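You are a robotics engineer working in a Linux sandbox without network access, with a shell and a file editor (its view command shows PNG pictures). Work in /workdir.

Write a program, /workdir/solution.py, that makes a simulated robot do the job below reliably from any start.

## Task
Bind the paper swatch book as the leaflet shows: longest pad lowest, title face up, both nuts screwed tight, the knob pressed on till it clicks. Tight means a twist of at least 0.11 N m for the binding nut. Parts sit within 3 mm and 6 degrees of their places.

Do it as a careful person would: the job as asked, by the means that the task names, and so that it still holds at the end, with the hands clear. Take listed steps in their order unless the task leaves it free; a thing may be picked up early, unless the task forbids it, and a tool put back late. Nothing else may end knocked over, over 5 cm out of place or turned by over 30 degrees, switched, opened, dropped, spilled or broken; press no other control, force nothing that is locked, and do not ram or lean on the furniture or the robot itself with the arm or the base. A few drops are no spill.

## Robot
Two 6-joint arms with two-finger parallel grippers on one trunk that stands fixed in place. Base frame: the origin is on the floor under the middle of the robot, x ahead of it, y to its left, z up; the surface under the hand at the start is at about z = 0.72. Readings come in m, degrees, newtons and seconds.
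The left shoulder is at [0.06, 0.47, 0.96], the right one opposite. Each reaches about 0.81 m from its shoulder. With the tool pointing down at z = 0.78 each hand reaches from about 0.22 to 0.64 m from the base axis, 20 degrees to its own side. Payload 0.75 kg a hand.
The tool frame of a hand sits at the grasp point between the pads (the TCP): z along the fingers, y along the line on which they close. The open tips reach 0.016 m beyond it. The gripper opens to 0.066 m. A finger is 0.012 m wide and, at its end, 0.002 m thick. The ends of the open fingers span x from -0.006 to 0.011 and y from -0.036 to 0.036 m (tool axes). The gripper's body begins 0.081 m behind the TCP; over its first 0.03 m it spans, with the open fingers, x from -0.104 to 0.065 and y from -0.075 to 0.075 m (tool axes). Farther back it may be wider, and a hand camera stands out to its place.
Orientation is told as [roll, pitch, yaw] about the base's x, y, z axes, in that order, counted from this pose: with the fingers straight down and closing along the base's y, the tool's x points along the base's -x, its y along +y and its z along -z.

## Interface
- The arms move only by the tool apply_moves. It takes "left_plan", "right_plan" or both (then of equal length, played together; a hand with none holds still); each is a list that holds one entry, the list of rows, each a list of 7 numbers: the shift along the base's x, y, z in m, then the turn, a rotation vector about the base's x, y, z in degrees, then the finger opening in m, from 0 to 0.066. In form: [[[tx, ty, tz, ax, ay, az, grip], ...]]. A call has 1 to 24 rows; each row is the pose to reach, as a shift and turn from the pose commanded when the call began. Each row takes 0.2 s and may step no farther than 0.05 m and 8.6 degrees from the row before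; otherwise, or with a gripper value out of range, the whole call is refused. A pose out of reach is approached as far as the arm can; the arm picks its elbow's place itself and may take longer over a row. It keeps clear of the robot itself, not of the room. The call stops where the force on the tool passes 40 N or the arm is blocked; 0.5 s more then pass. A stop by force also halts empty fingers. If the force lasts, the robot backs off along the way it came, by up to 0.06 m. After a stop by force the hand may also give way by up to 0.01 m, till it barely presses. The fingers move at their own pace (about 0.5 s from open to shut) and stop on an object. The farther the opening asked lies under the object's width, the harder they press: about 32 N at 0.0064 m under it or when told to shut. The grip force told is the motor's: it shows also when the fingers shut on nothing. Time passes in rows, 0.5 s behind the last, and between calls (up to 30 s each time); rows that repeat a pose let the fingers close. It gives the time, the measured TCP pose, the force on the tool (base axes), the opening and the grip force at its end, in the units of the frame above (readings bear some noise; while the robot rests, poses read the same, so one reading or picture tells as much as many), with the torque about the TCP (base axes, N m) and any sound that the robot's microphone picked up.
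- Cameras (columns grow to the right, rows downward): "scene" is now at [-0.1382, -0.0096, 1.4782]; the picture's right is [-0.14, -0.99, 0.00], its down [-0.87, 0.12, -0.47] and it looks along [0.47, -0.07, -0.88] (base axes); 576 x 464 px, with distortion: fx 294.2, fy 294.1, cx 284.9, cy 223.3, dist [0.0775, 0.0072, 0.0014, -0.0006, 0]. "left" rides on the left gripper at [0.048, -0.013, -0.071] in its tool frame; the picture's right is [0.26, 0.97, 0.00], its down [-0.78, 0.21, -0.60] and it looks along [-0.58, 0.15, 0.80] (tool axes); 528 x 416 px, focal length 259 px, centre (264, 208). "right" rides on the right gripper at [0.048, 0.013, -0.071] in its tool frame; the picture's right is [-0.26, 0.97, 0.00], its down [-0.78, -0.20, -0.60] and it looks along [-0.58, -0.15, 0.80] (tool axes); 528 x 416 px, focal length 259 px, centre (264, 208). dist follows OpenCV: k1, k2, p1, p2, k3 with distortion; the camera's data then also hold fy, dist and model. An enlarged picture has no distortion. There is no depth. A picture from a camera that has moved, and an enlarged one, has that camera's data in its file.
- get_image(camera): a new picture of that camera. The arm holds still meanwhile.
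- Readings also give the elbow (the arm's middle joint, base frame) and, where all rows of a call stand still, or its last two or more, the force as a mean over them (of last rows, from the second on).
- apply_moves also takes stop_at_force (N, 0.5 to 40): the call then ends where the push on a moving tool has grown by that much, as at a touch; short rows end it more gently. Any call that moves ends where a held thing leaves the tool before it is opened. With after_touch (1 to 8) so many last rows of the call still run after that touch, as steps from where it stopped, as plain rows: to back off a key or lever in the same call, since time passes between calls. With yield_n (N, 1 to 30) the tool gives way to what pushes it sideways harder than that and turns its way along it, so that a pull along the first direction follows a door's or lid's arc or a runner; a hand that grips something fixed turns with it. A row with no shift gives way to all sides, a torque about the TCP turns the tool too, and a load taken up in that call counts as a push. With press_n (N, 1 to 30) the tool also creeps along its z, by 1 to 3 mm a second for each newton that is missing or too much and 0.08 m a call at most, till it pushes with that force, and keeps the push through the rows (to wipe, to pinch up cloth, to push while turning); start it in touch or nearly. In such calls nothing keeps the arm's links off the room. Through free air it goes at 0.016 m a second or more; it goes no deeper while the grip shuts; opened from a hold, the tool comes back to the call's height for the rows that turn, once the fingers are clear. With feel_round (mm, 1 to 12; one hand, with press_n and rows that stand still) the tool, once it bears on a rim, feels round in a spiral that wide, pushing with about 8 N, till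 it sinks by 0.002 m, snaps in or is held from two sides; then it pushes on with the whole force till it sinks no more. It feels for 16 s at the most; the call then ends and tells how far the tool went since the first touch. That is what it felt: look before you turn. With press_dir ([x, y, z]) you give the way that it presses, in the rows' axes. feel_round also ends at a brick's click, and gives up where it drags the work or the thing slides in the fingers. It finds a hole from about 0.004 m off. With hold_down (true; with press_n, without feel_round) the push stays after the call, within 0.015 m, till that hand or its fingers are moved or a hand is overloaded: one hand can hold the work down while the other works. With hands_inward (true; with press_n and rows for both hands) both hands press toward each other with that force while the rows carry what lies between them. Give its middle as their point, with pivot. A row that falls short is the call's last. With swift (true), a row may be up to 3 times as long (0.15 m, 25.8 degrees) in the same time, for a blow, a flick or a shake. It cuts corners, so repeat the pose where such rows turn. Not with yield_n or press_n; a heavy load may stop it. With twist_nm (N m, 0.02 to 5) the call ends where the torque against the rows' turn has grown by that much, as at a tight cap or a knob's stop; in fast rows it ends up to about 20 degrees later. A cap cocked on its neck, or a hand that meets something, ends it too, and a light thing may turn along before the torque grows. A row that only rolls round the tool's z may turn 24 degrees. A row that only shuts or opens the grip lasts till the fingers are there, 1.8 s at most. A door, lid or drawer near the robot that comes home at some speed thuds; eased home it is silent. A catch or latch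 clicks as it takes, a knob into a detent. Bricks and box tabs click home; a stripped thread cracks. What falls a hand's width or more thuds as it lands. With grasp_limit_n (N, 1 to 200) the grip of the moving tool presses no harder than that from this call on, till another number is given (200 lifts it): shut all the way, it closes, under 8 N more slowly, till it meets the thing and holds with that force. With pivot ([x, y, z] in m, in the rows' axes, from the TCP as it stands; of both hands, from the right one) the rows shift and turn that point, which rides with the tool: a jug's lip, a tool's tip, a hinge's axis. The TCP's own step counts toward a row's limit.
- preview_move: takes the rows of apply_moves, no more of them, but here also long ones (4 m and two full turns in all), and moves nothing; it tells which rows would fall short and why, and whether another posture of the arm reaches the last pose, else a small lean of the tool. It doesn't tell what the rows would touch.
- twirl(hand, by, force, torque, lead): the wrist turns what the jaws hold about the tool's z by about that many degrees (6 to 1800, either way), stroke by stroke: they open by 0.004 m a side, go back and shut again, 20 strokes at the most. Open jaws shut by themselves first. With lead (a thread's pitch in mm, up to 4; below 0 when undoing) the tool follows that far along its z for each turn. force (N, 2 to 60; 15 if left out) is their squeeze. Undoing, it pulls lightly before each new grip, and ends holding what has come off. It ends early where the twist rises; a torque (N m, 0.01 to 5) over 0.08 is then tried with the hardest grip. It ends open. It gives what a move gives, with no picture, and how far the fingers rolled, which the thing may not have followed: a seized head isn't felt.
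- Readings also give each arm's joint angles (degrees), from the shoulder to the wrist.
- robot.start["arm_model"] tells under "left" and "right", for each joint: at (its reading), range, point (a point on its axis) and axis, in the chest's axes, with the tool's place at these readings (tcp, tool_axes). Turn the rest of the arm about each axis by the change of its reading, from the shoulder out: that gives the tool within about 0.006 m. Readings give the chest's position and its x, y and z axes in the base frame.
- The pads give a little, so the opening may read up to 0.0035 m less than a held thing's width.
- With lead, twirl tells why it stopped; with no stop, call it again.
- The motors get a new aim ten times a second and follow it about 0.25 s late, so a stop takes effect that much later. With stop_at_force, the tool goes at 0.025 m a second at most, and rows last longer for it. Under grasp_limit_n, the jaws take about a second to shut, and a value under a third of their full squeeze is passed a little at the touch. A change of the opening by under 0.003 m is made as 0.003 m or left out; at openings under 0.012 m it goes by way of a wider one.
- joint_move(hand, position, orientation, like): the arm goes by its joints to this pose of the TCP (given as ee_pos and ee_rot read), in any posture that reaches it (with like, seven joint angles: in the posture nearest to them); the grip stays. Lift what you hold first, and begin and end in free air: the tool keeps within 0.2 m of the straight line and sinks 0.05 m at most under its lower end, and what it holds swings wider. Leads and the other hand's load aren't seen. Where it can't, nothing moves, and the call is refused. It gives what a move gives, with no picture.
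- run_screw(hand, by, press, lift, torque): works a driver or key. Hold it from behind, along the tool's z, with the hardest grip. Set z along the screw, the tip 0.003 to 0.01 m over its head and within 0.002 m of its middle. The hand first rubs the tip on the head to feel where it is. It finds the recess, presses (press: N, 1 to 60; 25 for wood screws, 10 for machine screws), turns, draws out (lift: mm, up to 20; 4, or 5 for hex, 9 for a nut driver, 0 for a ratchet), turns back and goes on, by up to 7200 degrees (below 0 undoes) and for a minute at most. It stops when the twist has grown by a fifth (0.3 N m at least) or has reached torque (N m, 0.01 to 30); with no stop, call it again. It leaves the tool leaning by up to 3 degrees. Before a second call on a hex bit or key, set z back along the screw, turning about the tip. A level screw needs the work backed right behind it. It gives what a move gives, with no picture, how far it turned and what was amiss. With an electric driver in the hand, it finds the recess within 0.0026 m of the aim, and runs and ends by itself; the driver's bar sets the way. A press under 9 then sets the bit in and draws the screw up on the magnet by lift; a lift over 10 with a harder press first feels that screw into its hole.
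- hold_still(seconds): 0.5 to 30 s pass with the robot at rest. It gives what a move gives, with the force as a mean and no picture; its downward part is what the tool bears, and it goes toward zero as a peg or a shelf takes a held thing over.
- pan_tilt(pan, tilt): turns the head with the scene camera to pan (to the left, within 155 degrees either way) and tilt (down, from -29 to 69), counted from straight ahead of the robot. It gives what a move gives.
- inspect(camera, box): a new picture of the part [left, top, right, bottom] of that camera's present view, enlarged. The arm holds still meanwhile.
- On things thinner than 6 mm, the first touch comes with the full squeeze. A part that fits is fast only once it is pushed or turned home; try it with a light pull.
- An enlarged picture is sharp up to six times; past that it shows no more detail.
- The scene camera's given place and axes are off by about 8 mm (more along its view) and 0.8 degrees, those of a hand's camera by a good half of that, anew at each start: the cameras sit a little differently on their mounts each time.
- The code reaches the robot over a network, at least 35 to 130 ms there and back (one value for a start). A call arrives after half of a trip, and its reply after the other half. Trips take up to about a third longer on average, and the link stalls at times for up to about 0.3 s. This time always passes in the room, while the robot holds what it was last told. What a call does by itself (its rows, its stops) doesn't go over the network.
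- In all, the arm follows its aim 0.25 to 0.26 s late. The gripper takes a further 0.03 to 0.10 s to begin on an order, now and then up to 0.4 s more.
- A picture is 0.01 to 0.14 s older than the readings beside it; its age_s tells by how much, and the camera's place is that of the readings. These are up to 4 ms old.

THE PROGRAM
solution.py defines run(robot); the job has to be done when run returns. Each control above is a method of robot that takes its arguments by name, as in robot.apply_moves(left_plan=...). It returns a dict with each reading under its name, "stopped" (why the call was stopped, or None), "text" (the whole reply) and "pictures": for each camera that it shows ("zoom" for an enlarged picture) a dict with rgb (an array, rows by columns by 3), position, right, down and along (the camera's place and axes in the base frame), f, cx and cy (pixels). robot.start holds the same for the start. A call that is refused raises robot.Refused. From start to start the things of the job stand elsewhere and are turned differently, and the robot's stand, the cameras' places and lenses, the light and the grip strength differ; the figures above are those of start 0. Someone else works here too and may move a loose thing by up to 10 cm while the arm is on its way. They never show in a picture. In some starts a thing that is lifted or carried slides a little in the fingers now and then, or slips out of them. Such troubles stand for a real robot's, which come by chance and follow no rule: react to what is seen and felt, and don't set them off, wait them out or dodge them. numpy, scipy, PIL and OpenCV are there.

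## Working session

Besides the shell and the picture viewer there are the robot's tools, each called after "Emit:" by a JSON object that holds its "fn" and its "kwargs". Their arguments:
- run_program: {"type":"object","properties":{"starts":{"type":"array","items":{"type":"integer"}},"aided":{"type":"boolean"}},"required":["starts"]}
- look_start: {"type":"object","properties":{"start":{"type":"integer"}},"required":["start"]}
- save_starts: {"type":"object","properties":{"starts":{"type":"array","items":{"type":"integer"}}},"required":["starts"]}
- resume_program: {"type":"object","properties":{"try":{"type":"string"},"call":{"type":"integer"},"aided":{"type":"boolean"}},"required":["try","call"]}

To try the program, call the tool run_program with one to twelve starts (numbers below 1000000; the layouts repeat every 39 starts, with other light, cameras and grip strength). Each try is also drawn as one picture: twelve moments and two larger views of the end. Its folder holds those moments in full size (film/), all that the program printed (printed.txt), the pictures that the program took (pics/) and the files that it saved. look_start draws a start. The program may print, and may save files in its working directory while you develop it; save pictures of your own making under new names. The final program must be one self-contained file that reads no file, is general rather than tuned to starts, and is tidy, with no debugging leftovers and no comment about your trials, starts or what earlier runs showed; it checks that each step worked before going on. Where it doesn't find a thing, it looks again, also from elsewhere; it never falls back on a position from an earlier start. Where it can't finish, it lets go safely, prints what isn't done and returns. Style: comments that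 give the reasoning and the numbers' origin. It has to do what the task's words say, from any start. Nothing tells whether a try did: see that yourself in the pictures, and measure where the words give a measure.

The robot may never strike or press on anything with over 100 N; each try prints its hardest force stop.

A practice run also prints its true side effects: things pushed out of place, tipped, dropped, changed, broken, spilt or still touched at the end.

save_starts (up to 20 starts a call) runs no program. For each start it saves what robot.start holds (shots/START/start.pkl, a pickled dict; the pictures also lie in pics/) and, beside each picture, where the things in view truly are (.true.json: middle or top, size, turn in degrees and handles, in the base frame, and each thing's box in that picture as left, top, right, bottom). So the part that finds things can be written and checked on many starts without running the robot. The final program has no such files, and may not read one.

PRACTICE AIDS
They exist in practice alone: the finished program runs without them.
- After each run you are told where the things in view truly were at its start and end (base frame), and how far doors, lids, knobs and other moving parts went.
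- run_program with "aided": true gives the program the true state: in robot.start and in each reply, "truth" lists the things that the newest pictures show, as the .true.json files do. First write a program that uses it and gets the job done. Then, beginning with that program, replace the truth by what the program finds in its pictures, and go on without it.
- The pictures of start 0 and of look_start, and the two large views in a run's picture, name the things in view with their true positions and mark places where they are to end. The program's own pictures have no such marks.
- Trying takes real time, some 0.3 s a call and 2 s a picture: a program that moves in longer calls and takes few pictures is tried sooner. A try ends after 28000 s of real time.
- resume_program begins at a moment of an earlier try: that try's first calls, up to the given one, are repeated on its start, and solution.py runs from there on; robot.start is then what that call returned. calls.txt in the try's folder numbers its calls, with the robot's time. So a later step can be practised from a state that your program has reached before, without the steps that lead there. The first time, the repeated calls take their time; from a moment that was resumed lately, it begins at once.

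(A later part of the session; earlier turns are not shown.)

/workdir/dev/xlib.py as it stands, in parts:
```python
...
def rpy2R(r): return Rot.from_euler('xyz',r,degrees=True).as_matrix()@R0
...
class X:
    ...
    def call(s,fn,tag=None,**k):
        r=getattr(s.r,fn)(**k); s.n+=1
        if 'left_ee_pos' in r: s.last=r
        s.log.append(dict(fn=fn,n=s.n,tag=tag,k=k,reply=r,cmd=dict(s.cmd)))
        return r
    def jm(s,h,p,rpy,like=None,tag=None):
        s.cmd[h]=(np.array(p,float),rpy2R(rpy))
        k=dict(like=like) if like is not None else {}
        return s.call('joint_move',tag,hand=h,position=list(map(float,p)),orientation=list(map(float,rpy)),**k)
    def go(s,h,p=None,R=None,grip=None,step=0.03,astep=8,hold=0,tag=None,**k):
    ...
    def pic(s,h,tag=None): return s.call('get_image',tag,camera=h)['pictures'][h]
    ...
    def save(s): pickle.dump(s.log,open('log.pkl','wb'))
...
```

View /workdir/v.png

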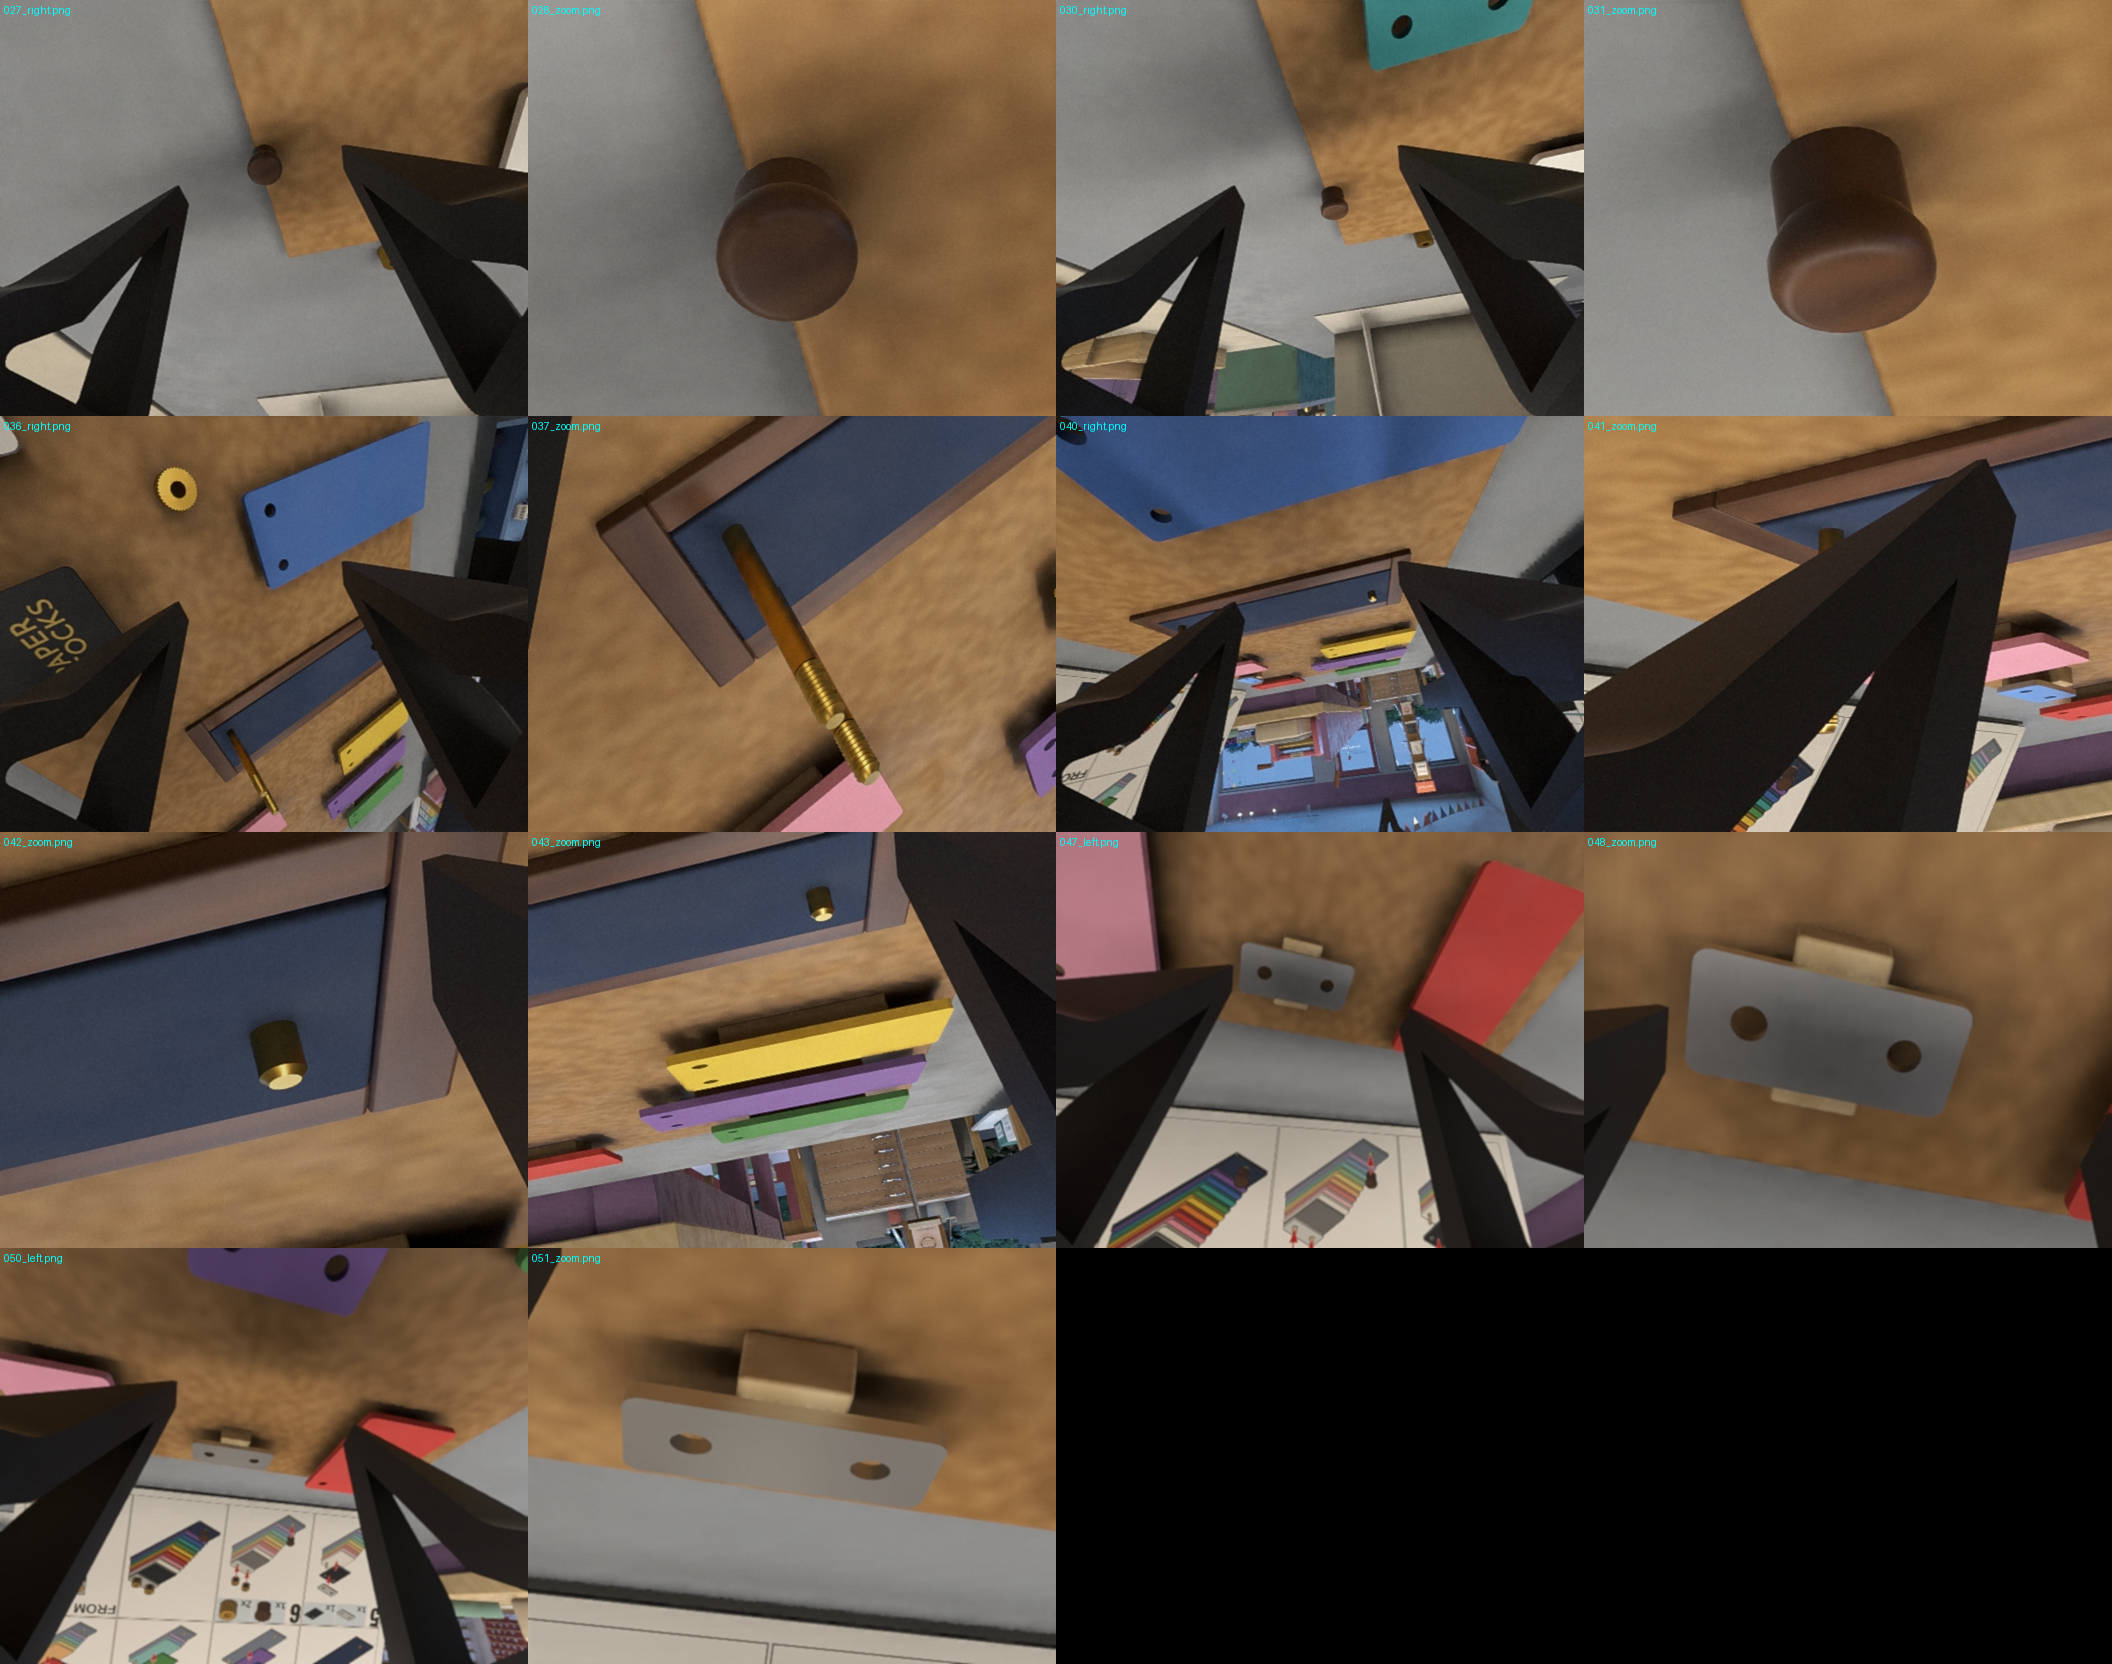

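```bash
cd /workdir/dev; cat > e2.py <<'E'
def run(robot):
    x=X(robot)
    try:
        h='right'
        x.jm('left',[0.35,0.30,1.0],[0,0,0])
        c=np.array([0.44,-0.125,0.85])
        x.jm(h,c+[0,0,0.05],[0,0,0]); x.go(h,R=[0,0,90]); x.go(h,c,[0,0,180]); x.pic(h,'s')
        for ax in range(3):
            for i,d in enumerate(list(range(2,17,2))+list(range(14,-17,-2))+list(range(-14,1,2))):
                e=np.zeros(3); e[ax]=d/1000
                x.go(h,c+e,tag=f'ax{ax}')
                if i%2: x.pic(h,f'ax{ax}')
        x.call('hold_still',seconds=5); x.pic(h,'hold')
        for ax in range(3):
            for i,d in enumerate([1,2,3,4,3,2,1,0,-1,-2,-3,-4,-3,-2,-1,0]):
                e=np.array([0,0,180.]); e[ax]+=d
                x.go(h,c,e,tag=f'rot{ax}')
                if i%2: x.pic(h,f'rot{ax}')
    finally: x.save()
E
cat xlib.py e2.py > ../solution.py
```

```text
(no output)
```

Emit:
{"fn": "run_program", "kwargs": {"starts": [0]}}

```text
start 0: the program ran to its end; ended at 132 s after 223 calls; force stops 0; side effects: none; picture: runs/006_start0/film.png
truly, at the start (base frame, m): swatch pad middle [0.341, 0.097, 0.741], turned -90.0 degrees; swatch pad middle [0.337, -0.259, 0.741], turned -90.0 degrees; swatch pad middle [0.333, -0.435, 0.741], turned -90.0 degrees; swatch pad middle [0.329, 0.185, 0.741], turned -90.0 degrees; swatch pad middle [0.325, 0.009, 0.741], turned -90.0 degrees; swatch pad middle [0.321, -0.347, 0.741], turned -90.0 degrees; swatch pad middle [0.503, 0.185, 0.741], turned -90.0 degrees; swatch pad middle [0.507, 0.009, 0.741], turned -90.0 degrees; swatch pad middle [0.511, -0.347, 0.741], turned -90.0 degrees; front cover middle [0.516, -0.259, 0.74], turned -90.0 degrees; spine strip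 middle [0.52, 0.097, 0.74], turned -90.0 degrees; binding nut middle [0.431, -0.296, 0.735], turned -164.0 degrees; binding nut middle [0.579, -0.422, 0.726], turned 31.0 degrees; pull knob middle [0.478, -0.491, 0.737], turned -32.0 degrees; posted back cover middle [0.39, -0.125, 0.758], turned -90.0 degrees; swatch kit board middle [0.41, -0.125, 0.729], turned -90.0 degrees
truly, at the end (base frame, m): swatch pad middle [0.341, 0.097, 0.741], turned -90.0 degrees; swatch pad middle [0.337, -0.259, 0.741], turned -90.0 degrees; swatch pad middle [0.333, -0.435, 0.741], turned -90.0 degrees; swatch pad middle [0.329, 0.185, 0.741], turned -90.0 degrees; swatch pad middle [0.325, 0.009, 0.741], turned -90.0 degrees; swatch pad middle [0.321, -0.347, 0.741], turned -90.0 degrees; swatch pad middle [0.503, 0.185, 0.741], turned -90.0 degrees; swatch pad middle [0.507, 0.009, 0.741], turned -90.0 degrees; swatch pad middle [0.511, -0.347, 0.741], turned -90.0 degrees; front cover middle [0.516, -0.259, 0.74], turned -90.0 degrees; spine strip middle [0.52, 0.097, 0.74], turned -90.0 degrees; binding nut middle [0.431, -0.296, 0.735], turned -164.0 degrees; binding nut middle [0.579, -0.422, 0.726], turned 31.0 degrees; pull knob middle [0.478, -0.491, 0.737], turned -32.0 degrees; posted back cover middle [0.39, -0.125, 0.758], turned -90.0 degrees; swatch kit board middle [0.41, -0.125, 0.729], turned -90.0 degrees
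```

```bash
cd /workdir/dev; cat > kin.py <<'E'
import numpy as np
from scipy.spatial.transform import Rotation as Rot
J6=[0,1,3,4,5,6]
class Kin:
    def __init__(s,m,chest=(0,0,0.96)):
        s.q0=np.radians(np.array(m['at'])[J6]); s.P=np.array(m['point'])[J6]+chest
        s.A=np.array(m['axis'],float)[J6]; s.A/=np.linalg.norm(s.A,axis=1)[:,None]
        s.t=np.array(m['tcp'])+chest; u,_,v=np.linalg.svd(np.array(m['tool_axes']).T); s.R=u@v
    def fk(s,q,full=False):
        R=np.eye(3); t=np.zeros(3); ax=[];pt=[]
        for a,p,d in zip(s.A,s.P,q-s.q0):
            ax.append(R@a); pt.append(R@p+t)
            Ri=Rot.from_rotvec(a*d).as_matrix()
            t=t+R@(p-Ri@p); R=R@Ri
        p=R@s.t+t; R=R@s.R; ax=np.array(ax); pt=np.array(pt)
        J=np.vstack([np.cross(ax,p-pt).T,ax.T])
        return (p,R,J,ax,pt) if full else (p,R,J)
    def ik(s,p,R,q):
        q=np.array(q,float)
        for _ in range(30):
            p0,R0,J=s.fk(q); e=np.r_[p-p0,Rot.from_matrix(R@R0.T).as_rotvec()]
            q+=np.linalg.solve(J,e)
            if np.abs(e).max()<1e-7: break
        return q
E
cat > a2.py <<'E'
from xlib import *; from kin import *
np.set_printoptions(precision=2,suppress=True,linewidth=200)
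L=pickle.load(open('../runs/006_start0/log.pkl','rb'))
K=Kin(L[0]['reply']['arm_model']['right'])
for e in L[2:]:
    r=e['reply']
    if e['fn']=='get_image': continue
    qr=np.radians(np.array(r['right_joint angles'])[J6])
    p=np.array(r['right_ee_pos']);R=rpy2R(r['right_ee_rot'])
    q=K.ik(p,R,qr); qc=K.ik(*e['cmd']['right'],qr); J=K.fk(q)[2]
    tau=J.T@np.r_[r['right_ft_force'],r['right_ft_torque']]
    print(e['tag'],e['cmd']['right'][0]*1000,p*1000,'qc',np.degrees(qc),'qc-q',np.degrees(qc-q),'tau',tau, 'fkerr',np.abs(np.degrees(q-qr)).max().round(2))
E
python3 a2.py | awk 'NR<40 || (NR>66 && NR<125)' | cut -c1-230
```

```text
None [ 440. -125.  900.] [ 435.3 -128.9  890.8] qc [42.22 35.26 68.4   0.03 76.38 42.16] qc-q [ 0.02 -0.43 -1.08 -0.12 -0.13  0.56] tau [ 0.13  0.66  2.83  0.04  2.13 -0.09] fkerr 0.09
None [ 440. -125.  900.] [ 438.  -128.5  891.3] qc [ 42.24  35.26  68.4   -0.04  76.37 -47.8 ] qc-q [ 0.06 -0.71 -0.47  0.2  -0.23 -0.59] tau [ 0.22 -0.09  0.91  0.15  0.77  0.11] fkerr 0.1
None [ 440. -125.  850.] [ 439.1 -126.9  844.9] qc [  42.24   38.47   72.64   -0.03   68.85 -137.79] qc-q [ 0.02 -0.5  -0.13  0.18 -0.07 -0.54] tau [-0.23 -1.23 -1.19  0.02 -0.38  0.11] fkerr 0.07
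ax0 [ 442. -125.  850.] [ 438.9 -127.3  843.1] qc [  42.09   38.77   72.1    -0.03   69.1  -137.94] qc-q [-0.11 -0.36 -0.76  0.19  0.28 -0.48] tau [-0.89 -0.36  0.59 -0.15  0.58  0.15] fkerr 0.08
ax0 [ 444. -125.  850.] [ 437.9 -128.1  840.7] qc [  41.94   39.07   71.55   -0.03   69.35 -138.09] qc-q [-0.28 -0.29 -1.38  0.21  0.4  -0.55] tau [0.03 0.54 2.53 0.16 1.74 0.13] fkerr 0.13
ax0 [ 446. -125.  850.] [ 439.1 -127.1  841.2] qc [  41.8    39.37   71.     -0.03   69.6  -138.24] qc-q [-0.42 -0.36 -1.15  0.22  0.1  -0.49] tau [0.09 0.67 2.81 0.15 1.94 0.12] fkerr 0.09
ax0 [ 448. -125.  850.] [ 440.5 -125.9  841. ] qc [  41.65   39.67   70.43   -0.03   69.85 -138.39] qc-q [-0.56 -0.44 -1.04  0.23  0.07 -0.54] tau [0.28 0.64 2.76 0.25 1.91 0.12] fkerr 0.08
ax0 [ 450. -125.  850.] [ 442.8 -125.9  840.7] qc [  41.5    39.98   69.87   -0.03   70.11 -138.53] qc-q [-0.54 -0.5  -0.99  0.23  0.08 -0.51] tau [-0.02  0.66  2.92  0.1   2.04  0.09] fkerr 0.05
ax0 [ 452. -125.  850.] [ 444.1 -126.4  840.7] qc [  41.36   40.29   69.29   -0.03   70.38 -138.68] qc-q [-0.55 -0.32 -1.32  0.23  0.23 -0.52] tau [-0.37  0.49  2.86  0.04  2.09  0.13] fkerr 0.08
ax0 [ 454. -125.  850.] [ 446.8 -126.1  840.6] qc [  41.21   40.61   68.71   -0.03   70.64 -138.82] qc-q [-0.52 -0.36 -1.25  0.23  0.35 -0.49] tau [-0.07  0.46  3.1   0.08  2.3   0.07] fkerr 0.07
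ax0 [ 456. -125.  850.] [ 448.2 -126.5  840. ] qc [  41.07   40.92   68.13   -0.03   70.91 -138.97] qc-q [-0.53 -0.25 -1.58  0.23  0.57 -0.5 ] tau [0.05 0.91 2.87 0.13 1.92 0.11] fkerr 0.15
ax0 [ 454. -125.  850.] [ 449.1 -126.5  840.9] qc [  41.21   40.61   68.71   -0.03   70.64 -138.82] qc-q [-0.32 -0.63 -0.68  0.23  0.05 -0.29] tau [ 0.42 -1.05 -0.9   0.25 -0.23  0.07] fkerr 0.06
ax0 [ 452. -125.  850.] [ 448.6 -127.   839.4] qc [  41.36   40.29   69.29   -0.03   70.38 -138.68] qc-q [-0.17 -0.92 -0.46  0.23  0.12 -0.14] tau [ 0.49 -1.05 -1.98  0.21 -1.11 -0.  ] fkerr 0.15
ax0 [ 450. -125.  850.] [ 446.5 -128.8  835.9] qc [  41.5    39.98   69.87   -0.03   70.11 -138.53] qc-q [-0.04 -1.25 -0.58  0.26  0.14 -0.02] tau [ 0.09 -1.2  -3.02  0.01 -1.89  0.01] fkerr 0.07
ax0 [ 448. -125.  850.] [ 445.8 -129.   835. ] qc [  41.65   39.67   70.43   -0.03   69.85 -138.39] qc-q [ 0.1  -1.55 -0.21  0.19 -0.    0.14] tau [ 0.06 -0.68 -2.72 -0.06 -1.88 -0.04] fkerr 0.05
ax0 [ 446. -125.  850.] [ 443.9 -130.7  831.7] qc [  41.8    39.37   71.     -0.03   69.6  -138.24] qc-q [ 0.24 -1.81 -0.41  0.21  0.18  0.28] tau [ 0.15 -0.09 -2.47 -0.06 -1.9  -0.05] fkerr 0.11
ax0 [ 444. -125.  850.] [ 443.4 -131.2  830.9] qc [  41.94   39.07   71.55   -0.03   69.35 -138.09] qc-q [ 0.42 -2.09 -0.06  0.14  0.04  0.39] tau [-0.35  0.31 -2.76 -0.28 -2.35 -0.11] fkerr 0.06
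ax0 [ 442. -125.  850.] [ 441.5 -131.6  830.3] qc [  42.09   38.77   72.1    -0.03   69.1  -137.94] qc-q [ 0.46 -2.11 -0.17  0.13  0.16  0.43] tau [-0.6   0.31 -2.62 -0.33 -2.23 -0.11] fkerr 0.07
ax0 [ 440. -125.  850.] [ 439.4 -131.3  830.2] qc [  42.24   38.47   72.64   -0.03   68.85 -137.79] qc-q [ 0.43 -2.15 -0.14  0.13  0.16  0.5 ] tau [ 0.03 -0.09 -2.79 -0.13 -2.16 -0.11] fkerr 0.1
ax0 [ 438. -125.  850.] [ 436.8 -130.4  830.7] qc [  42.39   38.18   73.18   -0.03   68.6  -137.64] qc-q [ 0.29 -2.09 -0.15  0.19  0.2   0.33] tau [-0.32  0.43 -2.61 -0.28 -2.22 -0.13] fkerr 0.09
ax0 [ 436. -125.  850.] [ 435.3 -131.   831.6] qc [  42.54   37.89   73.71   -0.03   68.36 -137.49] qc-q [ 0.41 -2.06 -0.03  0.11 -0.03  0.38] tau [ 0.24 -0.16 -2.96 -0.03 -2.22 -0.09] fkerr 0.09
ax0 [ 434. -125.  850.] [ 433.4 -131.6  831.1] qc [  42.7    37.6    74.24   -0.03   68.12 -137.34] qc-q [ 0.46 -2.04 -0.18  0.11  0.1   0.44] tau [-0.25 -0.28 -3.1  -0.22 -2.29 -0.1 ] fkerr 0.08
ax0 [ 432. -125.  850.] [ 430.6 -130.9  831.6] qc [  42.85   37.32   74.76   -0.03   67.89 -137.18] qc-q [ 0.35 -1.98 -0.2   0.1   0.06  0.43] tau [-0.83 -0.22 -3.07 -0.41 -2.28 -0.08] fkerr 0.11
ax0 [ 430. -125.  850.] [ 429.1 -131.5  831.5] qc [  43.     37.03   75.28   -0.03   67.66 -137.03] qc-q [ 0.41 -1.93 -0.32  0.17  0.2   0.36] tau [-0.32  0.2  -2.84 -0.27 -2.26 -0.14] fkerr 0.05
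ax0 [ 428. -125.  850.] [ 427.1 -131.8  831.8] qc [  43.16   36.75   75.79   -0.03   67.42 -136.88] qc-q [ 0.44 -1.87 -0.38  0.17  0.2   0.39] tau [-0.22 -0.16 -2.83 -0.17 -2.14 -0.09] fkerr 0.07
ax0 [ 426. -125.  850.] [ 424.4 -130.5  832. ] qc [  43.32   36.47   76.3    -0.03   67.2  -136.72] qc-q [ 0.28 -1.93 -0.24  0.15  0.12  0.23] tau [-0.17  0.17 -2.6  -0.19 -2.05 -0.1 ] fkerr 0.07
ax0 [ 424. -125.  850.] [ 423.5 -130.1  832.2] qc [  43.47   36.2    76.8    -0.03   66.97 -136.56] qc-q [ 0.33 -2.12  0.14  0.15 -0.07  0.29] tau [-0.11  0.08 -2.72 -0.16 -2.11 -0.1 ] fkerr 0.05
ax0 [ 426. -125.  850.] [ 423.1 -130.4  832.4] qc [  43.32   36.47   76.3    -0.03   67.2  -136.72] qc-q [ 0.17 -1.73 -0.53  0.15  0.21  0.13] tau [-0.27  0.23 -1.89 -0.17 -1.59 -0.06] fkerr 0.09
ax0 [ 428. -125.  850.] [ 422.7 -130.8  832.5] qc [  43.16   36.75   75.79   -0.03   67.42 -136.88] qc-q [ 0.01 -1.43 -1.05  0.15  0.3  -0.03] tau [ 0.3   1.42  0.67  0.06 -0.16 -0.02] fkerr 0.05
ax0 [ 430. -125.  850.] [ 423.8 -129.7  834.9] qc [  43.     37.03   75.28   -0.03   67.66 -137.03] qc-q [-0.15 -1.14 -1.08  0.15  0.17 -0.19] tau [0.3  1.29 1.68 0.09 0.73 0.02] fkerr 0.06
ax0 [ 432. -125.  850.] [ 425.4 -128.6  837. ] qc [  42.85   37.32   74.76   -0.03   67.89 -137.18] qc-q [-0.26 -0.85 -1.16  0.14  0.24 -0.3 ] tau [0.02 1.21 2.25 0.05 1.2  0.08] fkerr 0.05
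ax0 [ 434. -125.  850.] [ 427.3 -126.8  839.8] qc [  42.7    37.6    74.24   -0.03   68.12 -137.34] qc-q [-0.42 -0.64 -0.95  0.13  0.11 -0.26] tau [0.45 0.98 2.79 0.17 1.74 0.07] fkerr 0.12
ax0 [ 436. -125.  850.] [ 429.1 -126.2  841.9] qc [  42.54   37.89   73.71   -0.03   68.36 -137.49] qc-q [-0.48 -0.41 -0.92  0.13 -0.   -0.32] tau [0.36 0.59 2.78 0.19 1.9  0.07] fkerr 0.17
ax0 [ 438. -125.  850.] [ 432.  -126.4  841.7] qc [  42.39   38.18   73.18   -0.03   68.6  -137.64] qc-q [-0.39 -0.43 -0.93  0.13  0.16 -0.23] tau [0.35 0.89 2.93 0.16 1.89 0.06] fkerr 0.11
ax0 [ 440. -125.  850.] [ 433.5 -126.5  841.8] qc [  42.24   38.47   72.64   -0.03   68.85 -137.79] qc-q [-0.42 -0.33 -1.09  0.13  0.22 -0.26] tau [-0.07  1.02  3.18 -0.03  2.04  0.06] fkerr 0.04
ax1 [ 440. -123.  850.] [ 434.2 -125.8  842.8] qc [  42.41   38.74   72.15   -0.03   69.07 -137.63] qc-q [-0.26 -0.17 -1.17  0.13  0.14 -0.1 ] tau [0.08 0.51 2.49 0.06 1.72 0.05] fkerr 0.07
ax1 [ 440. -121.  850.] [ 435.5 -124.4  841.9] qc [  42.57   39.01   71.65   -0.03   69.3  -137.46] qc-q [-0.11 -0.45 -0.85  0.14 -0.04  0.05] tau [0.28 0.71 2.93 0.06 2.02 0.01] fkerr 0.06
ax1 [ 440. -119.  850.] [ 436.5 -123.7  841.7] qc [  42.74   39.29   71.15   -0.03   69.53 -137.3 ] qc-q [ 0.07 -0.43 -0.92  0.14  0.01  0.23] tau [ 0.24  0.5   2.63  0.01  1.86 -0.05] fkerr 0.03
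ax1 [ 440. -117.  850.] [ 437.8 -122.5  841.3] qc [  42.9    39.56   70.64   -0.03   69.76 -137.14] qc-q [ 0.23 -0.54 -0.8   0.14 -0.01  0.39] tau [ 0.12  0.84  2.88 -0.07  1.92 -0.12] fkerr 0.07
ax1 [ 440. -125.  850.] [ 437.8 -131.8  842.5] qc [  42.24   38.47   72.64   -0.03   68.85 -137.79] qc-q [ 0.35 -0.2  -1.19  0.15  0.19  0.4 ] tau [-0.37  0.8   2.99 -0.21  2.01 -0.06] fkerr 0.08
ax2 [ 440. -125.  852.] [ 437.7 -131.7  842.9] qc [  42.24   38.32   72.51   -0.03   69.13 -137.79] qc-q [ 0.36 -0.37 -1.21  0.07  0.3   0.34] tau [-0.48  1.39  3.09 -0.3   1.81 -0.11] fkerr 0.12
ax2 [ 440. -125.  854.] [ 437.7 -131.6  843.2] qc [  42.24   38.17   72.38   -0.03   69.41 -137.79] qc-q [ 0.35 -0.6  -1.12  0.08  0.31  0.33] tau [-0.59  0.69  2.44 -0.31  1.6  -0.08] fkerr 0.03
ax2 [ 440. -125.  856.] [ 437.4 -131.7  843.8] qc [  42.24   38.02   72.25   -0.03   69.7  -137.79] qc-q [ 0.33 -0.75 -1.15  0.09  0.34  0.31] tau [-0.04  0.93  2.16 -0.12  1.24 -0.11] fkerr 0.04
ax2 [ 440. -125.  858.] [ 437.7 -131.4  845.7] qc [  42.24   37.87   72.11   -0.03   69.98 -137.79] qc-q [ 0.32 -0.92 -0.84  0.1   0.07  0.3 ] tau [-0.29  0.92  2.77 -0.2   1.77 -0.11] fkerr 0.05
ax2 [ 440. -125.  860.] [ 437.2 -131.7  845.8] qc [  42.24   37.73   71.97   -0.03   70.27 -137.79] qc-q [ 0.31 -1.05 -1.01  0.1   0.22  0.29] tau [-0.42  0.99  1.05 -0.2   0.36 -0.07] fkerr 0.07
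ax2 [ 440. -125.  862.] [ 437.  -132.   846.8] qc [  42.24   37.58   71.82   -0.03   70.56 -137.79] qc-q [ 0.34 -1.19 -0.94  0.04  0.09  0.35] tau [-0.27  1.42  1.72 -0.16  0.69 -0.02] fkerr 0.04
ax2 [ 440. -125.  864.] [ 436.9 -132.1  847. ] qc [  42.24   37.44   71.68   -0.03   70.85 -137.79] qc-q [ 0.31 -1.34 -1.05  0.12  0.27  0.29] tau [ 0.04  2.    1.88 -0.05  0.55 -0.06] fkerr 0.05
ax2 [ 440. -125.  866.] [ 436.5 -131.8  847.9] qc [  42.24   37.3    71.52   -0.03   71.14 -137.79] qc-q [ 0.29 -1.44 -1.08  0.05  0.33  0.29] tau [-0.4   1.35  1.13 -0.19  0.27 -0.04] fkerr 0.06
ax2 [ 440. -125.  864.] [ 436.7 -131.6  848.4] qc [  42.24   37.44   71.68   -0.03   70.85 -137.79] qc-q [ 0.26 -1.27 -0.89  0.12  0.04  0.24] tau [-0.31  1.07  1.05 -0.18  0.4  -0.03] fkerr 0.09
ax2 [ 440. -125.  862.] [ 437.8 -130.9  848.3] qc [  42.24   37.58   71.82   -0.03   70.56 -137.79] qc-q [ 0.29 -1.19 -0.64  0.1  -0.01  0.27] tau [-0.65  0.43  0.29 -0.27  0.08 -0.04] fkerr 0.07
ax2 [ 440. -125.  860.] [ 438.2 -130.4  848.4] qc [  42.24   37.73   71.97   -0.03   70.27 -137.79] qc-q [ 0.28 -0.97 -0.61  0.09  0.03  0.36] tau [ 0.05  0.06  0.9  -0.05  0.76 -0.1 ] fkerr 0.08
ax2 [ 440. -125.  858.] [ 439.1 -129.6  848.4] qc [  42.24   37.87   72.11   -0.03   69.98 -137.79] qc-q [ 0.29 -0.86 -0.39  0.07 -0.02  0.37] tau [-0.23 -0.26 -0.57 -0.12 -0.32 -0.05] fkerr 0.06
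ax2 [ 440. -125.  856.] [ 439.7 -129.   848.3] qc [  42.24   38.02   72.25   -0.03   69.7  -137.79] qc-q [ 0.29 -0.69 -0.31  0.06  0.01  0.37] tau [ 0.22 -0.76 -1.15  0.01 -0.52 -0.1 ] fkerr 0.07
ax2 [ 440. -125.  854.] [ 440.1 -128.5  847.9] qc [  42.24   38.17   72.38   -0.03   69.41 -137.79] qc-q [ 0.25 -0.55 -0.24  0.12  0.02  0.31] tau [-0.37 -0.67 -0.71 -0.14 -0.24 -0.06] fkerr 0.05
ax2 [ 440. -125.  852.] [ 440.3 -128.2  847.3] qc [  42.24   38.32   72.51   -0.03   69.13 -137.79] qc-q [ 0.24 -0.52 -0.02  0.12 -0.24  0.3 ] tau [-0.27 -1.1  -0.53 -0.21  0.09 -0.06] fkerr 0.07
ax2 [ 440. -125.  850.] [ 440.5 -127.9  845.4] qc [  42.24   38.47   72.64   -0.03   68.85 -137.79] qc-q [ 0.24 -0.48 -0.06  0.11 -0.09  0.3 ] tau [ 0.08 -1.31 -1.13  0.03 -0.28 -0.03] fkerr 0.04
ax2 [ 440. -125.  848.] [ 440.3 -128.1  842. ] qc [  42.24   38.63   72.77   -0.03   68.57 -137.79] qc-q [ 0.26 -0.59 -0.14  0.04  0.03  0.35] tau [ 0.35 -1.23 -0.7   0.05 -0.01 -0.09] fkerr 0.11
ax2 [ 440. -125.  846.] [ 440.6 -127.6  841. ] qc [  42.24   38.78   72.89   -0.03   68.29 -137.79] qc-q [ 0.22 -0.58  0.03  0.11 -0.09  0.28] tau [-0.46 -1.67 -1.18 -0.22 -0.17 -0.05] fkerr 0.08
ax2 [ 440. -125.  844.] [ 440.1 -127.9  838.6] qc [  42.24   38.94   73.01   -0.03   68.01 -137.79] qc-q [ 0.21 -0.5  -0.19  0.11  0.06  0.27] tau [-0.01 -1.72 -1.21 -0.04 -0.18 -0.1 ] fkerr 0.05
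ax2 [ 440. -125.  842.] [ 439.9 -128.   837. ] qc [  42.24   39.1    73.13   -0.03   67.73 -137.79] qc-q [ 0.2  -0.43 -0.24  0.11  0.04  0.26] tau [-0.19 -1.51 -1.05 -0.14 -0.11 -0.07] fkerr 0.07
ax2 [ 440. -125.  840.] [ 439.7 -128.2  834. ] qc [  42.24   39.26   73.24   -0.03   67.46 -137.79] qc-q [ 0.23 -0.61 -0.11  0.05 -0.12  0.31] tau [-0.47 -0.74  0.08 -0.25  0.42 -0.08] fkerr 0.08
ax2 [ 440. -125.  838.] [ 439.7 -127.9  833.1] qc [  42.24   39.43   73.36   -0.03   67.18 -137.79] qc-q [ 0.2  -0.47 -0.15  0.04 -0.09  0.29] tau [-0.32 -0.96 -0.04 -0.2   0.45 -0.09] fkerr 0.11
ax2 [ 440. -125.  836.] [ 440.2 -127.8  832.1] qc [  42.24   39.59   73.46   -0.03   66.91 -137.79] qc-q [ 0.21 -0.42 -0.03  0.11 -0.18  0.26] tau [-0.26 -1.35 -1.08 -0.13 -0.23 -0.06] fkerr 0.05
ax2 [ 440. -125.  834.] [ 440.4 -127.4  829.8] qc [  42.24   39.76   73.57   -0.03   66.64 -137.79] qc-q [ 0.22 -0.48  0.02  0.03 -0.11  0.31] tau [-0.08 -1.46 -1.02 -0.05 -0.14 -0.07] fkerr 0.06
ax2 [ 440. -125.  836.] [ 440.1 -127.7  829.7] qc [  42.24   39.59   73.46   -0.03   66.91 -137.79] qc-q [ 0.19 -0.62 -0.15  0.11  0.14  0.25] tau [-0.63 -0.99 -0.83 -0.29 -0.29 -0.07] fkerr 0.06
ax2 [ 440. -125.  838.] [ 439.1 -128.   829.7] qc [  42.24   39.43   73.36   -0.03   67.18 -137.79] qc-q [ 0.16 -0.85 -0.16  0.06  0.01  0.24] tau [-0.57 -0.97 -0.51 -0.23 -0.03 -0.05] fkerr 0.09
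ax2 [ 440. -125.  840.] [ 438.5 -128.7  829.9] qc [  42.24   39.26   73.24   -0.03   67.46 -137.79] qc-q [ 0.17 -0.91 -0.41  0.06  0.19  0.25] tau [-0.22 -0.05 -0.64 -0.19 -0.56 -0.12] fkerr 0.06
ax2 [ 440. -125.  842.] [ 437.8 -129.6  829.6] qc [  42.24   39.1    73.13   -0.03   67.73 -137.79] qc-q [ 0.18 -1.17 -0.41  0.09  0.03  0.26] tau [-0.07  0.29  0.25 -0.1   0.02 -0.09] fkerr 0.07
ax2 [ 440. -125.  844.] [ 437.3 -130.1  829.7] qc [  42.24   38.94   73.01   -0.03   68.01 -137.79] qc-q [ 0.19 -1.28 -0.6   0.1   0.19  0.26] tau [-0.02  0.23  0.48 -0.06  0.24 -0.02] fkerr 0.08
ax2 [ 440. -125.  846.] [ 436.5 -130.5  829.9] qc [  42.24   38.78   72.89   -0.03   68.29 -137.79] qc-q [ 0.15 -1.45 -0.67  0.11  0.14  0.23] tau [ 0.11  1.12  1.14 -0.02  0.36 -0.06] fkerr 0.08
ax2 [ 440. -125.  848.] [ 436.1 -131.1  830.2] qc [  42.24   38.63   72.77   -0.03   68.57 -137.79] qc-q [ 0.2  -1.59 -0.76  0.05  0.16  0.3 ] tau [-0.04  1.51  1.29 -0.11  0.32 -0.09] fkerr 0.05
ax2 [ 440. -125.  850.] [ 436.1 -130.8  831.1] qc [  42.24   38.47   72.64   -0.03   68.85 -137.79] qc-q [ 0.14 -1.75 -0.69  0.13  0.18  0.22] tau [-0.4   1.77  1.7  -0.16  0.55 -0.08] fkerr 0.09
None [ 440. -125.  850.] [ 436.6 -129.8  832.4] qc [  42.24   38.47   72.64   -0.03   68.85 -137.79] qc-q [ 0.13 -1.7  -0.5   0.04  0.16  0.23] tau [-0.54  1.37  0.84 -0.29  0.02 -0.09] fkerr 0.05
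rot0 [ 440. -125.  850.] [ 437.2 -131.2  836. ] qc [  42.53   38.95   71.78   -0.82   69.92 -137.23] qc-q [ 0.29 -1.2  -0.69  0.03 -0.01  0.3 ] tau [-0.55  1.49  2.47 -0.21  1.28 -0.07] fkerr 0.05
rot0 [ 440. -125.  850.] [ 438.3 -131.3  839.8] qc [  42.81   39.43   70.91   -1.58   70.99 -136.7 ] qc-q [ 0.53 -0.7  -0.82 -0.37  0.1   0.47] tau [-0.65  0.39  2.67 -0.16  1.96 -0.03] fkerr 0.07
rot0 [ 440. -125.  850.] [ 437.4 -130.4  840.4] qc [  43.1    39.93   70.02   -2.33   72.08 -136.2 ] qc-q [ 0.26 -0.48 -1.12 -0.02  0.39  0.06] tau [-0.23  0.96  3.12 -0.    2.08 -0.06] fkerr 0.14
rot0 [ 440. -125.  850.] [ 438.  -131.9  840.7] qc [  43.37   40.44   69.12   -3.07   73.18 -135.72] qc-q [ 0.42 -0.44 -1.14 -0.03  0.23  0.03] tau [-0.49  0.91  3.17 -0.08  2.16 -0.04] fkerr 0.07
rot0 [ 440. -125.  850.] [ 439.3 -128.2  840.3] qc [  43.1    39.93   70.02   -2.33   72.08 -136.2 ] qc-q [ 0.06 -0.96 -0.24  0.4   0.14 -0.28] tau [ 0.18 -0.91 -1.61  0.03 -0.87  0.09] fkerr 0.09
rot0 [ 440. -125.  850.] [ 436.4 -127.6  835.1] qc [  42.81   39.43   70.91   -1.58   70.99 -136.7 ] qc-q [-0.16 -1.44 -0.43  0.27  0.24 -0.46] tau [ 0.06 -0.55 -2.31  0.01 -1.59  0.07] fkerr 0.05
rot0 [ 440. -125.  850.] [ 434.6 -126.1  832.2] qc [  42.53   38.95   71.78   -0.82   69.92 -137.23] qc-q [-0.38 -1.92 -0.15  0.16  0.02 -0.32] tau [ 0.16 -0.44 -2.96 -0.01 -2.17  0.05] fkerr 0.07
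rot0 [ 440. -125.  850.] [ 435.  -126.2  831.7] qc [  42.24   38.47   72.64   -0.03   68.85 -137.79] qc-q [-0.32 -2.25  0.36  0.12 -0.51 -0.04] tau [ 0.07  0.02 -2.82 -0.01 -2.25  0.04] fkerr 0.06
rot0 [ 440. -125.  850.] [ 434.8 -125.7  831.4] qc [  41.95   38.01   73.49    0.77   67.79 -138.38] qc-q [-0.46 -2.25  0.31  0.36 -0.37 -0.38] tau [ 0.81 -0.62 -3.22  0.28 -2.27  0.05] fkerr 0.06
rot0 [ 440. -125.  850.] [ 434.3 -125.9  831.4] qc [  41.66   37.56   74.33    1.59   66.75 -139.  ] qc-q [-0.48 -2.05 -0.06  0.36 -0.06 -0.5 ] tau [ 0.2  -0.46 -3.25  0.08 -2.34  0.06] fkerr 0.09
rot0 [ 440. -125.  850.] [ 433.9 -126.   831.6] qc [  41.37   37.13   75.16    2.44   65.71 -139.64] qc-q [-0.54 -2.   -0.1   0.47 -0.12 -0.6 ] tau [ 0.51  0.22 -2.22  0.2  -1.85  0.04] fkerr 0.07
rot0 [ 440. -125.  850.] [ 433.5 -124.8  831.7] qc [  41.07   36.71   75.97    3.3    64.69 -140.32] qc-q [-0.67 -2.09  0.09  0.49 -0.21 -0.56] tau [ 0.07 -0.06 -2.87  0.1  -2.18  0.08] fkerr 0.04
rot0 [ 440. -125.  850.] [ 434.  -127.5  832.2] qc [  41.37   37.13   75.16    2.44   65.71 -139.64] qc-q [-0.14 -1.58 -0.78 -0.26  0.42  0.29] tau [-0.01  1.21  0.16  0.06 -0.44  0.01] fkerr 0.14
rot0 [ 440. -125.  850.] [ 435.1 -130.2  835.2] qc [  41.66   37.56   74.33    1.59   66.75 -139.  ] qc-q [ 0.11 -1.12 -1.01 -0.11  0.21 -0.02] tau [ 0.2   1.33  1.96  0.06  0.95 -0.04] fkerr 0.06
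rot0 [ 440. -125.  850.] [ 437.2 -130.3  839.9] qc [  41.95   38.01   73.49    0.77   67.79 -138.38] qc-q [ 0.29 -0.63 -0.93 -0.15  0.21  0.06] tau [-0.69  0.88  2.75 -0.22  1.76 -0.06] fkerr 0.12
rot0 [ 440. -125.  850.] [ 437.8 -129.6  841.9] qc [  42.24   38.47   72.64   -0.03   68.85 -137.79] qc-q [ 0.27 -0.64 -0.5  -0.15 -0.22  0.34] tau [-0.1   1.24  3.13 -0.08  1.95 -0.06] fkerr 0.09
rot1 [ 440. -125.  850.] [ 439.8 -129.3  839.7] qc [  42.51   37.97   73.58   -0.76   67.68 -137.26] qc-q [ 0.37 -1.19  0.08 -0.09 -0.3   0.2 ] tau [-0.4  -0.82 -1.93 -0.14 -1.14 -0.05] fkerr 0.06
rot1 [ 440. -125.  850.] [ 439.1 -129.8  835.3] qc [  42.77   37.47   74.5    -1.51   66.53 -136.69] qc-q [ 0.32 -1.72  0.13  0.   -0.32  0.4 ] tau [-0.08 -0.19 -2.63 -0.1  -1.97 -0.08] fkerr 0.09
rot1 [ 440. -125.  850.] [ 438.1 -130.9  832.1] qc [  43.04   36.99   75.41   -2.29   65.39 -136.1 ] qc-q [ 0.42 -2.04  0.07 -0.23 -0.43  0.37] tau [-0.65 -0.09 -2.89 -0.28 -2.17 -0.08] fkerr 0.11
rot1 [ 440. -125.  850.] [ 438.5 -130.3  832.1] qc [  43.31   36.52   76.31   -3.08   64.25 -135.47] qc-q [ 0.38 -1.94 -0.12 -0.17  0.01  0.17] tau [ 0.32 -0.   -2.85  0.04 -2.22 -0.05] fkerr 0.11
rot1 [ 440. -125.  850.] [ 435.8 -130.8  833. ] qc [  43.04   36.99   75.41   -2.29   65.39 -136.1 ] qc-q [ 0.13 -1.47 -0.81  0.08  0.16 -0.07] tau [-0.42  1.71  1.87 -0.09  0.68  0.07] fkerr 0.13
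rot1 [ 440. -125.  850.] [ 435.1 -128.9  837. ] qc [  42.77   37.47   74.5    -1.51   66.53 -136.69] qc-q [-0.19 -0.99 -0.87  0.38  0.16 -0.58] tau [-0.63  1.5   2.4  -0.19  1.22  0.05] fkerr 0.09
rot1 [ 440. -125.  850.] [ 433.7 -126.7  840.6] qc [  42.51   37.97   73.58   -0.76   67.68 -137.26] qc-q [-0.39 -0.53 -0.96  0.14  0.15 -0.45] tau [0.31 0.7  2.7  0.12 1.8  0.03] fkerr 0.04
rot1 [ 440. -125.  850.] [ 434.1 -126.7  841.1] qc [  42.24   38.47   72.64   -0.03   68.85 -137.79] qc-q [-0.44 -0.49 -0.95  0.36  0.17 -0.37] tau [0.42 0.87 2.86 0.13 1.86 0.02] fkerr 0.04
```

```bash
cd /workdir/dev; cat > a3.py <<'E'
from xlib import *; from kin import *
np.set_printoptions(precision=3,suppress=True,linewidth=200)
L=pickle.load(open('../runs/006_start0/log.pkl','rb'))
st=pickle.load(open('../shots/0/start.pkl','rb'))
K=Kin(L[0]['reply']['arm_model']['right'])
def camR(p): return np.array([p['right'],p['down'],p['along']]).T
p=st['pictures']['right']; Rc=K.R.T@camR(p); tc=K.R.T@(p['position']-K.t); print(Rc.T,tc*1000)
for i,e in enumerate(L[2:60]):
    r=e['reply']
    if e['fn']!='get_image': last=r; continue
    p=r['pictures']['right']; R=camR(p)@Rc.T; u,_,v=np.linalg.svd(R); R=u@v; t=p['position']-R@tc
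    qr=np.radians(np.array(last['right_joint angles'])[J6])
    q=K.ik(t,R,qr); qc=K.ik(*e['cmd']['right'],qr)
    print(np.degrees(q),np.degrees(qc-q),(t-last['right_ee_pos'])*1000)
print(L[5]['reply'].keys())
E
python3 a3.py
```

```text
[[-0.256  0.967  0.   ]
 [-0.776 -0.205 -0.596]
 [-0.576 -0.153  0.803]] [ 47.944  12.87  -70.723]
[  42.249   38.998   72.701   -0.147   68.97  -137.287] [-0.006 -0.524 -0.058  0.115 -0.122 -0.506] [-0.194  0.472  0.13 ]
[  42.267   39.47    72.761   -0.165   69.093 -137.531] [-0.323 -0.402 -1.21   0.133  0.252 -0.561] [-0.336  0.591 -0.161]
[  42.216   40.115   71.455   -0.169   69.837 -137.877] [-0.567 -0.441 -1.02   0.137  0.018 -0.511] [-0.274  0.174  0.084]
[  41.913   40.632   70.56    -0.187   70.192 -138.164] [-0.555 -0.339 -1.266  0.156  0.186 -0.515] [-0.143  0.292  0.065]
[  41.608   41.284   69.411   -0.206   70.659 -138.474] [-0.539 -0.36  -1.284  0.175  0.254 -0.494] [-0.01   0.397  0.443]
[  41.57    41.291   69.579   -0.187   70.468 -138.519] [-0.213 -0.999 -0.285  0.156 -0.091 -0.161] [-0.412  0.525  0.148]
[  41.581   41.344   70.43    -0.099   70.06  -138.489] [ 0.068 -1.67   0.005  0.067 -0.205  0.101] [-0.322  0.642 -0.038]
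[  41.563   41.176   71.562   -0.078   69.414 -138.508] [ 0.381 -2.108 -0.011  0.046 -0.068  0.416] [-0.526  0.409  0.142]
[  41.853   40.627   72.764   -0.09    68.733 -138.241] [ 0.39  -2.153 -0.121  0.057  0.115  0.448] [-0.489  0.388  0.012]
[  42.174   39.942   73.753   -0.069   68.428 -137.917] [ 0.371 -2.053 -0.04   0.037 -0.065  0.426] [-0.491  0.306  0.016]
[  42.543   39.318   74.983   -0.078   67.829 -137.547] [ 0.308 -2.002 -0.222  0.045  0.059  0.362] [-0.48   0.277 -0.296]
[  42.731   38.65    76.103   -0.074   67.352 -137.299] [ 0.428 -1.898 -0.314  0.041  0.073  0.423] [-0.441  0.246  0.087]
[  43.148   38.316   76.683   -0.059   67.088 -136.934] [ 0.325 -2.118  0.114  0.026 -0.117  0.371] [-0.534  0.122 -0.122]
[  43.161   38.235   76.759   -0.059   67.226 -136.924] [-0.002 -1.483 -0.97   0.026  0.199  0.049] [-0.353  0.408 -0.055]
[  43.143   38.219   75.775   -0.071   67.786 -136.945] [-0.293 -0.904 -1.013  0.038  0.102 -0.24 ] [-0.255  0.559  0.217]
[  43.03    38.389   74.563   -0.073   68.363 -137.207] [-0.485 -0.5   -0.85   0.041 -0.    -0.284] [-0.073  0.423 -0.409]
[  42.712   38.87    73.637   -0.066   68.738 -137.544] [-0.469 -0.397 -0.994  0.034  0.11  -0.249] [-0.526  0.579 -0.133]
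[  42.688   39.503   72.44    -0.072   69.396 -137.555] [-0.116 -0.489 -0.789  0.04  -0.095  0.09 ] [-0.202  0.308 -0.091]
[  42.668   40.175   71.316   -0.059   69.845 -137.56 ] [ 0.229 -0.61  -0.678  0.026 -0.082  0.421] [-0.106  0.438 -0.083]
dict_keys(['stopped', 'text', 'taken', 'pictures'])
```

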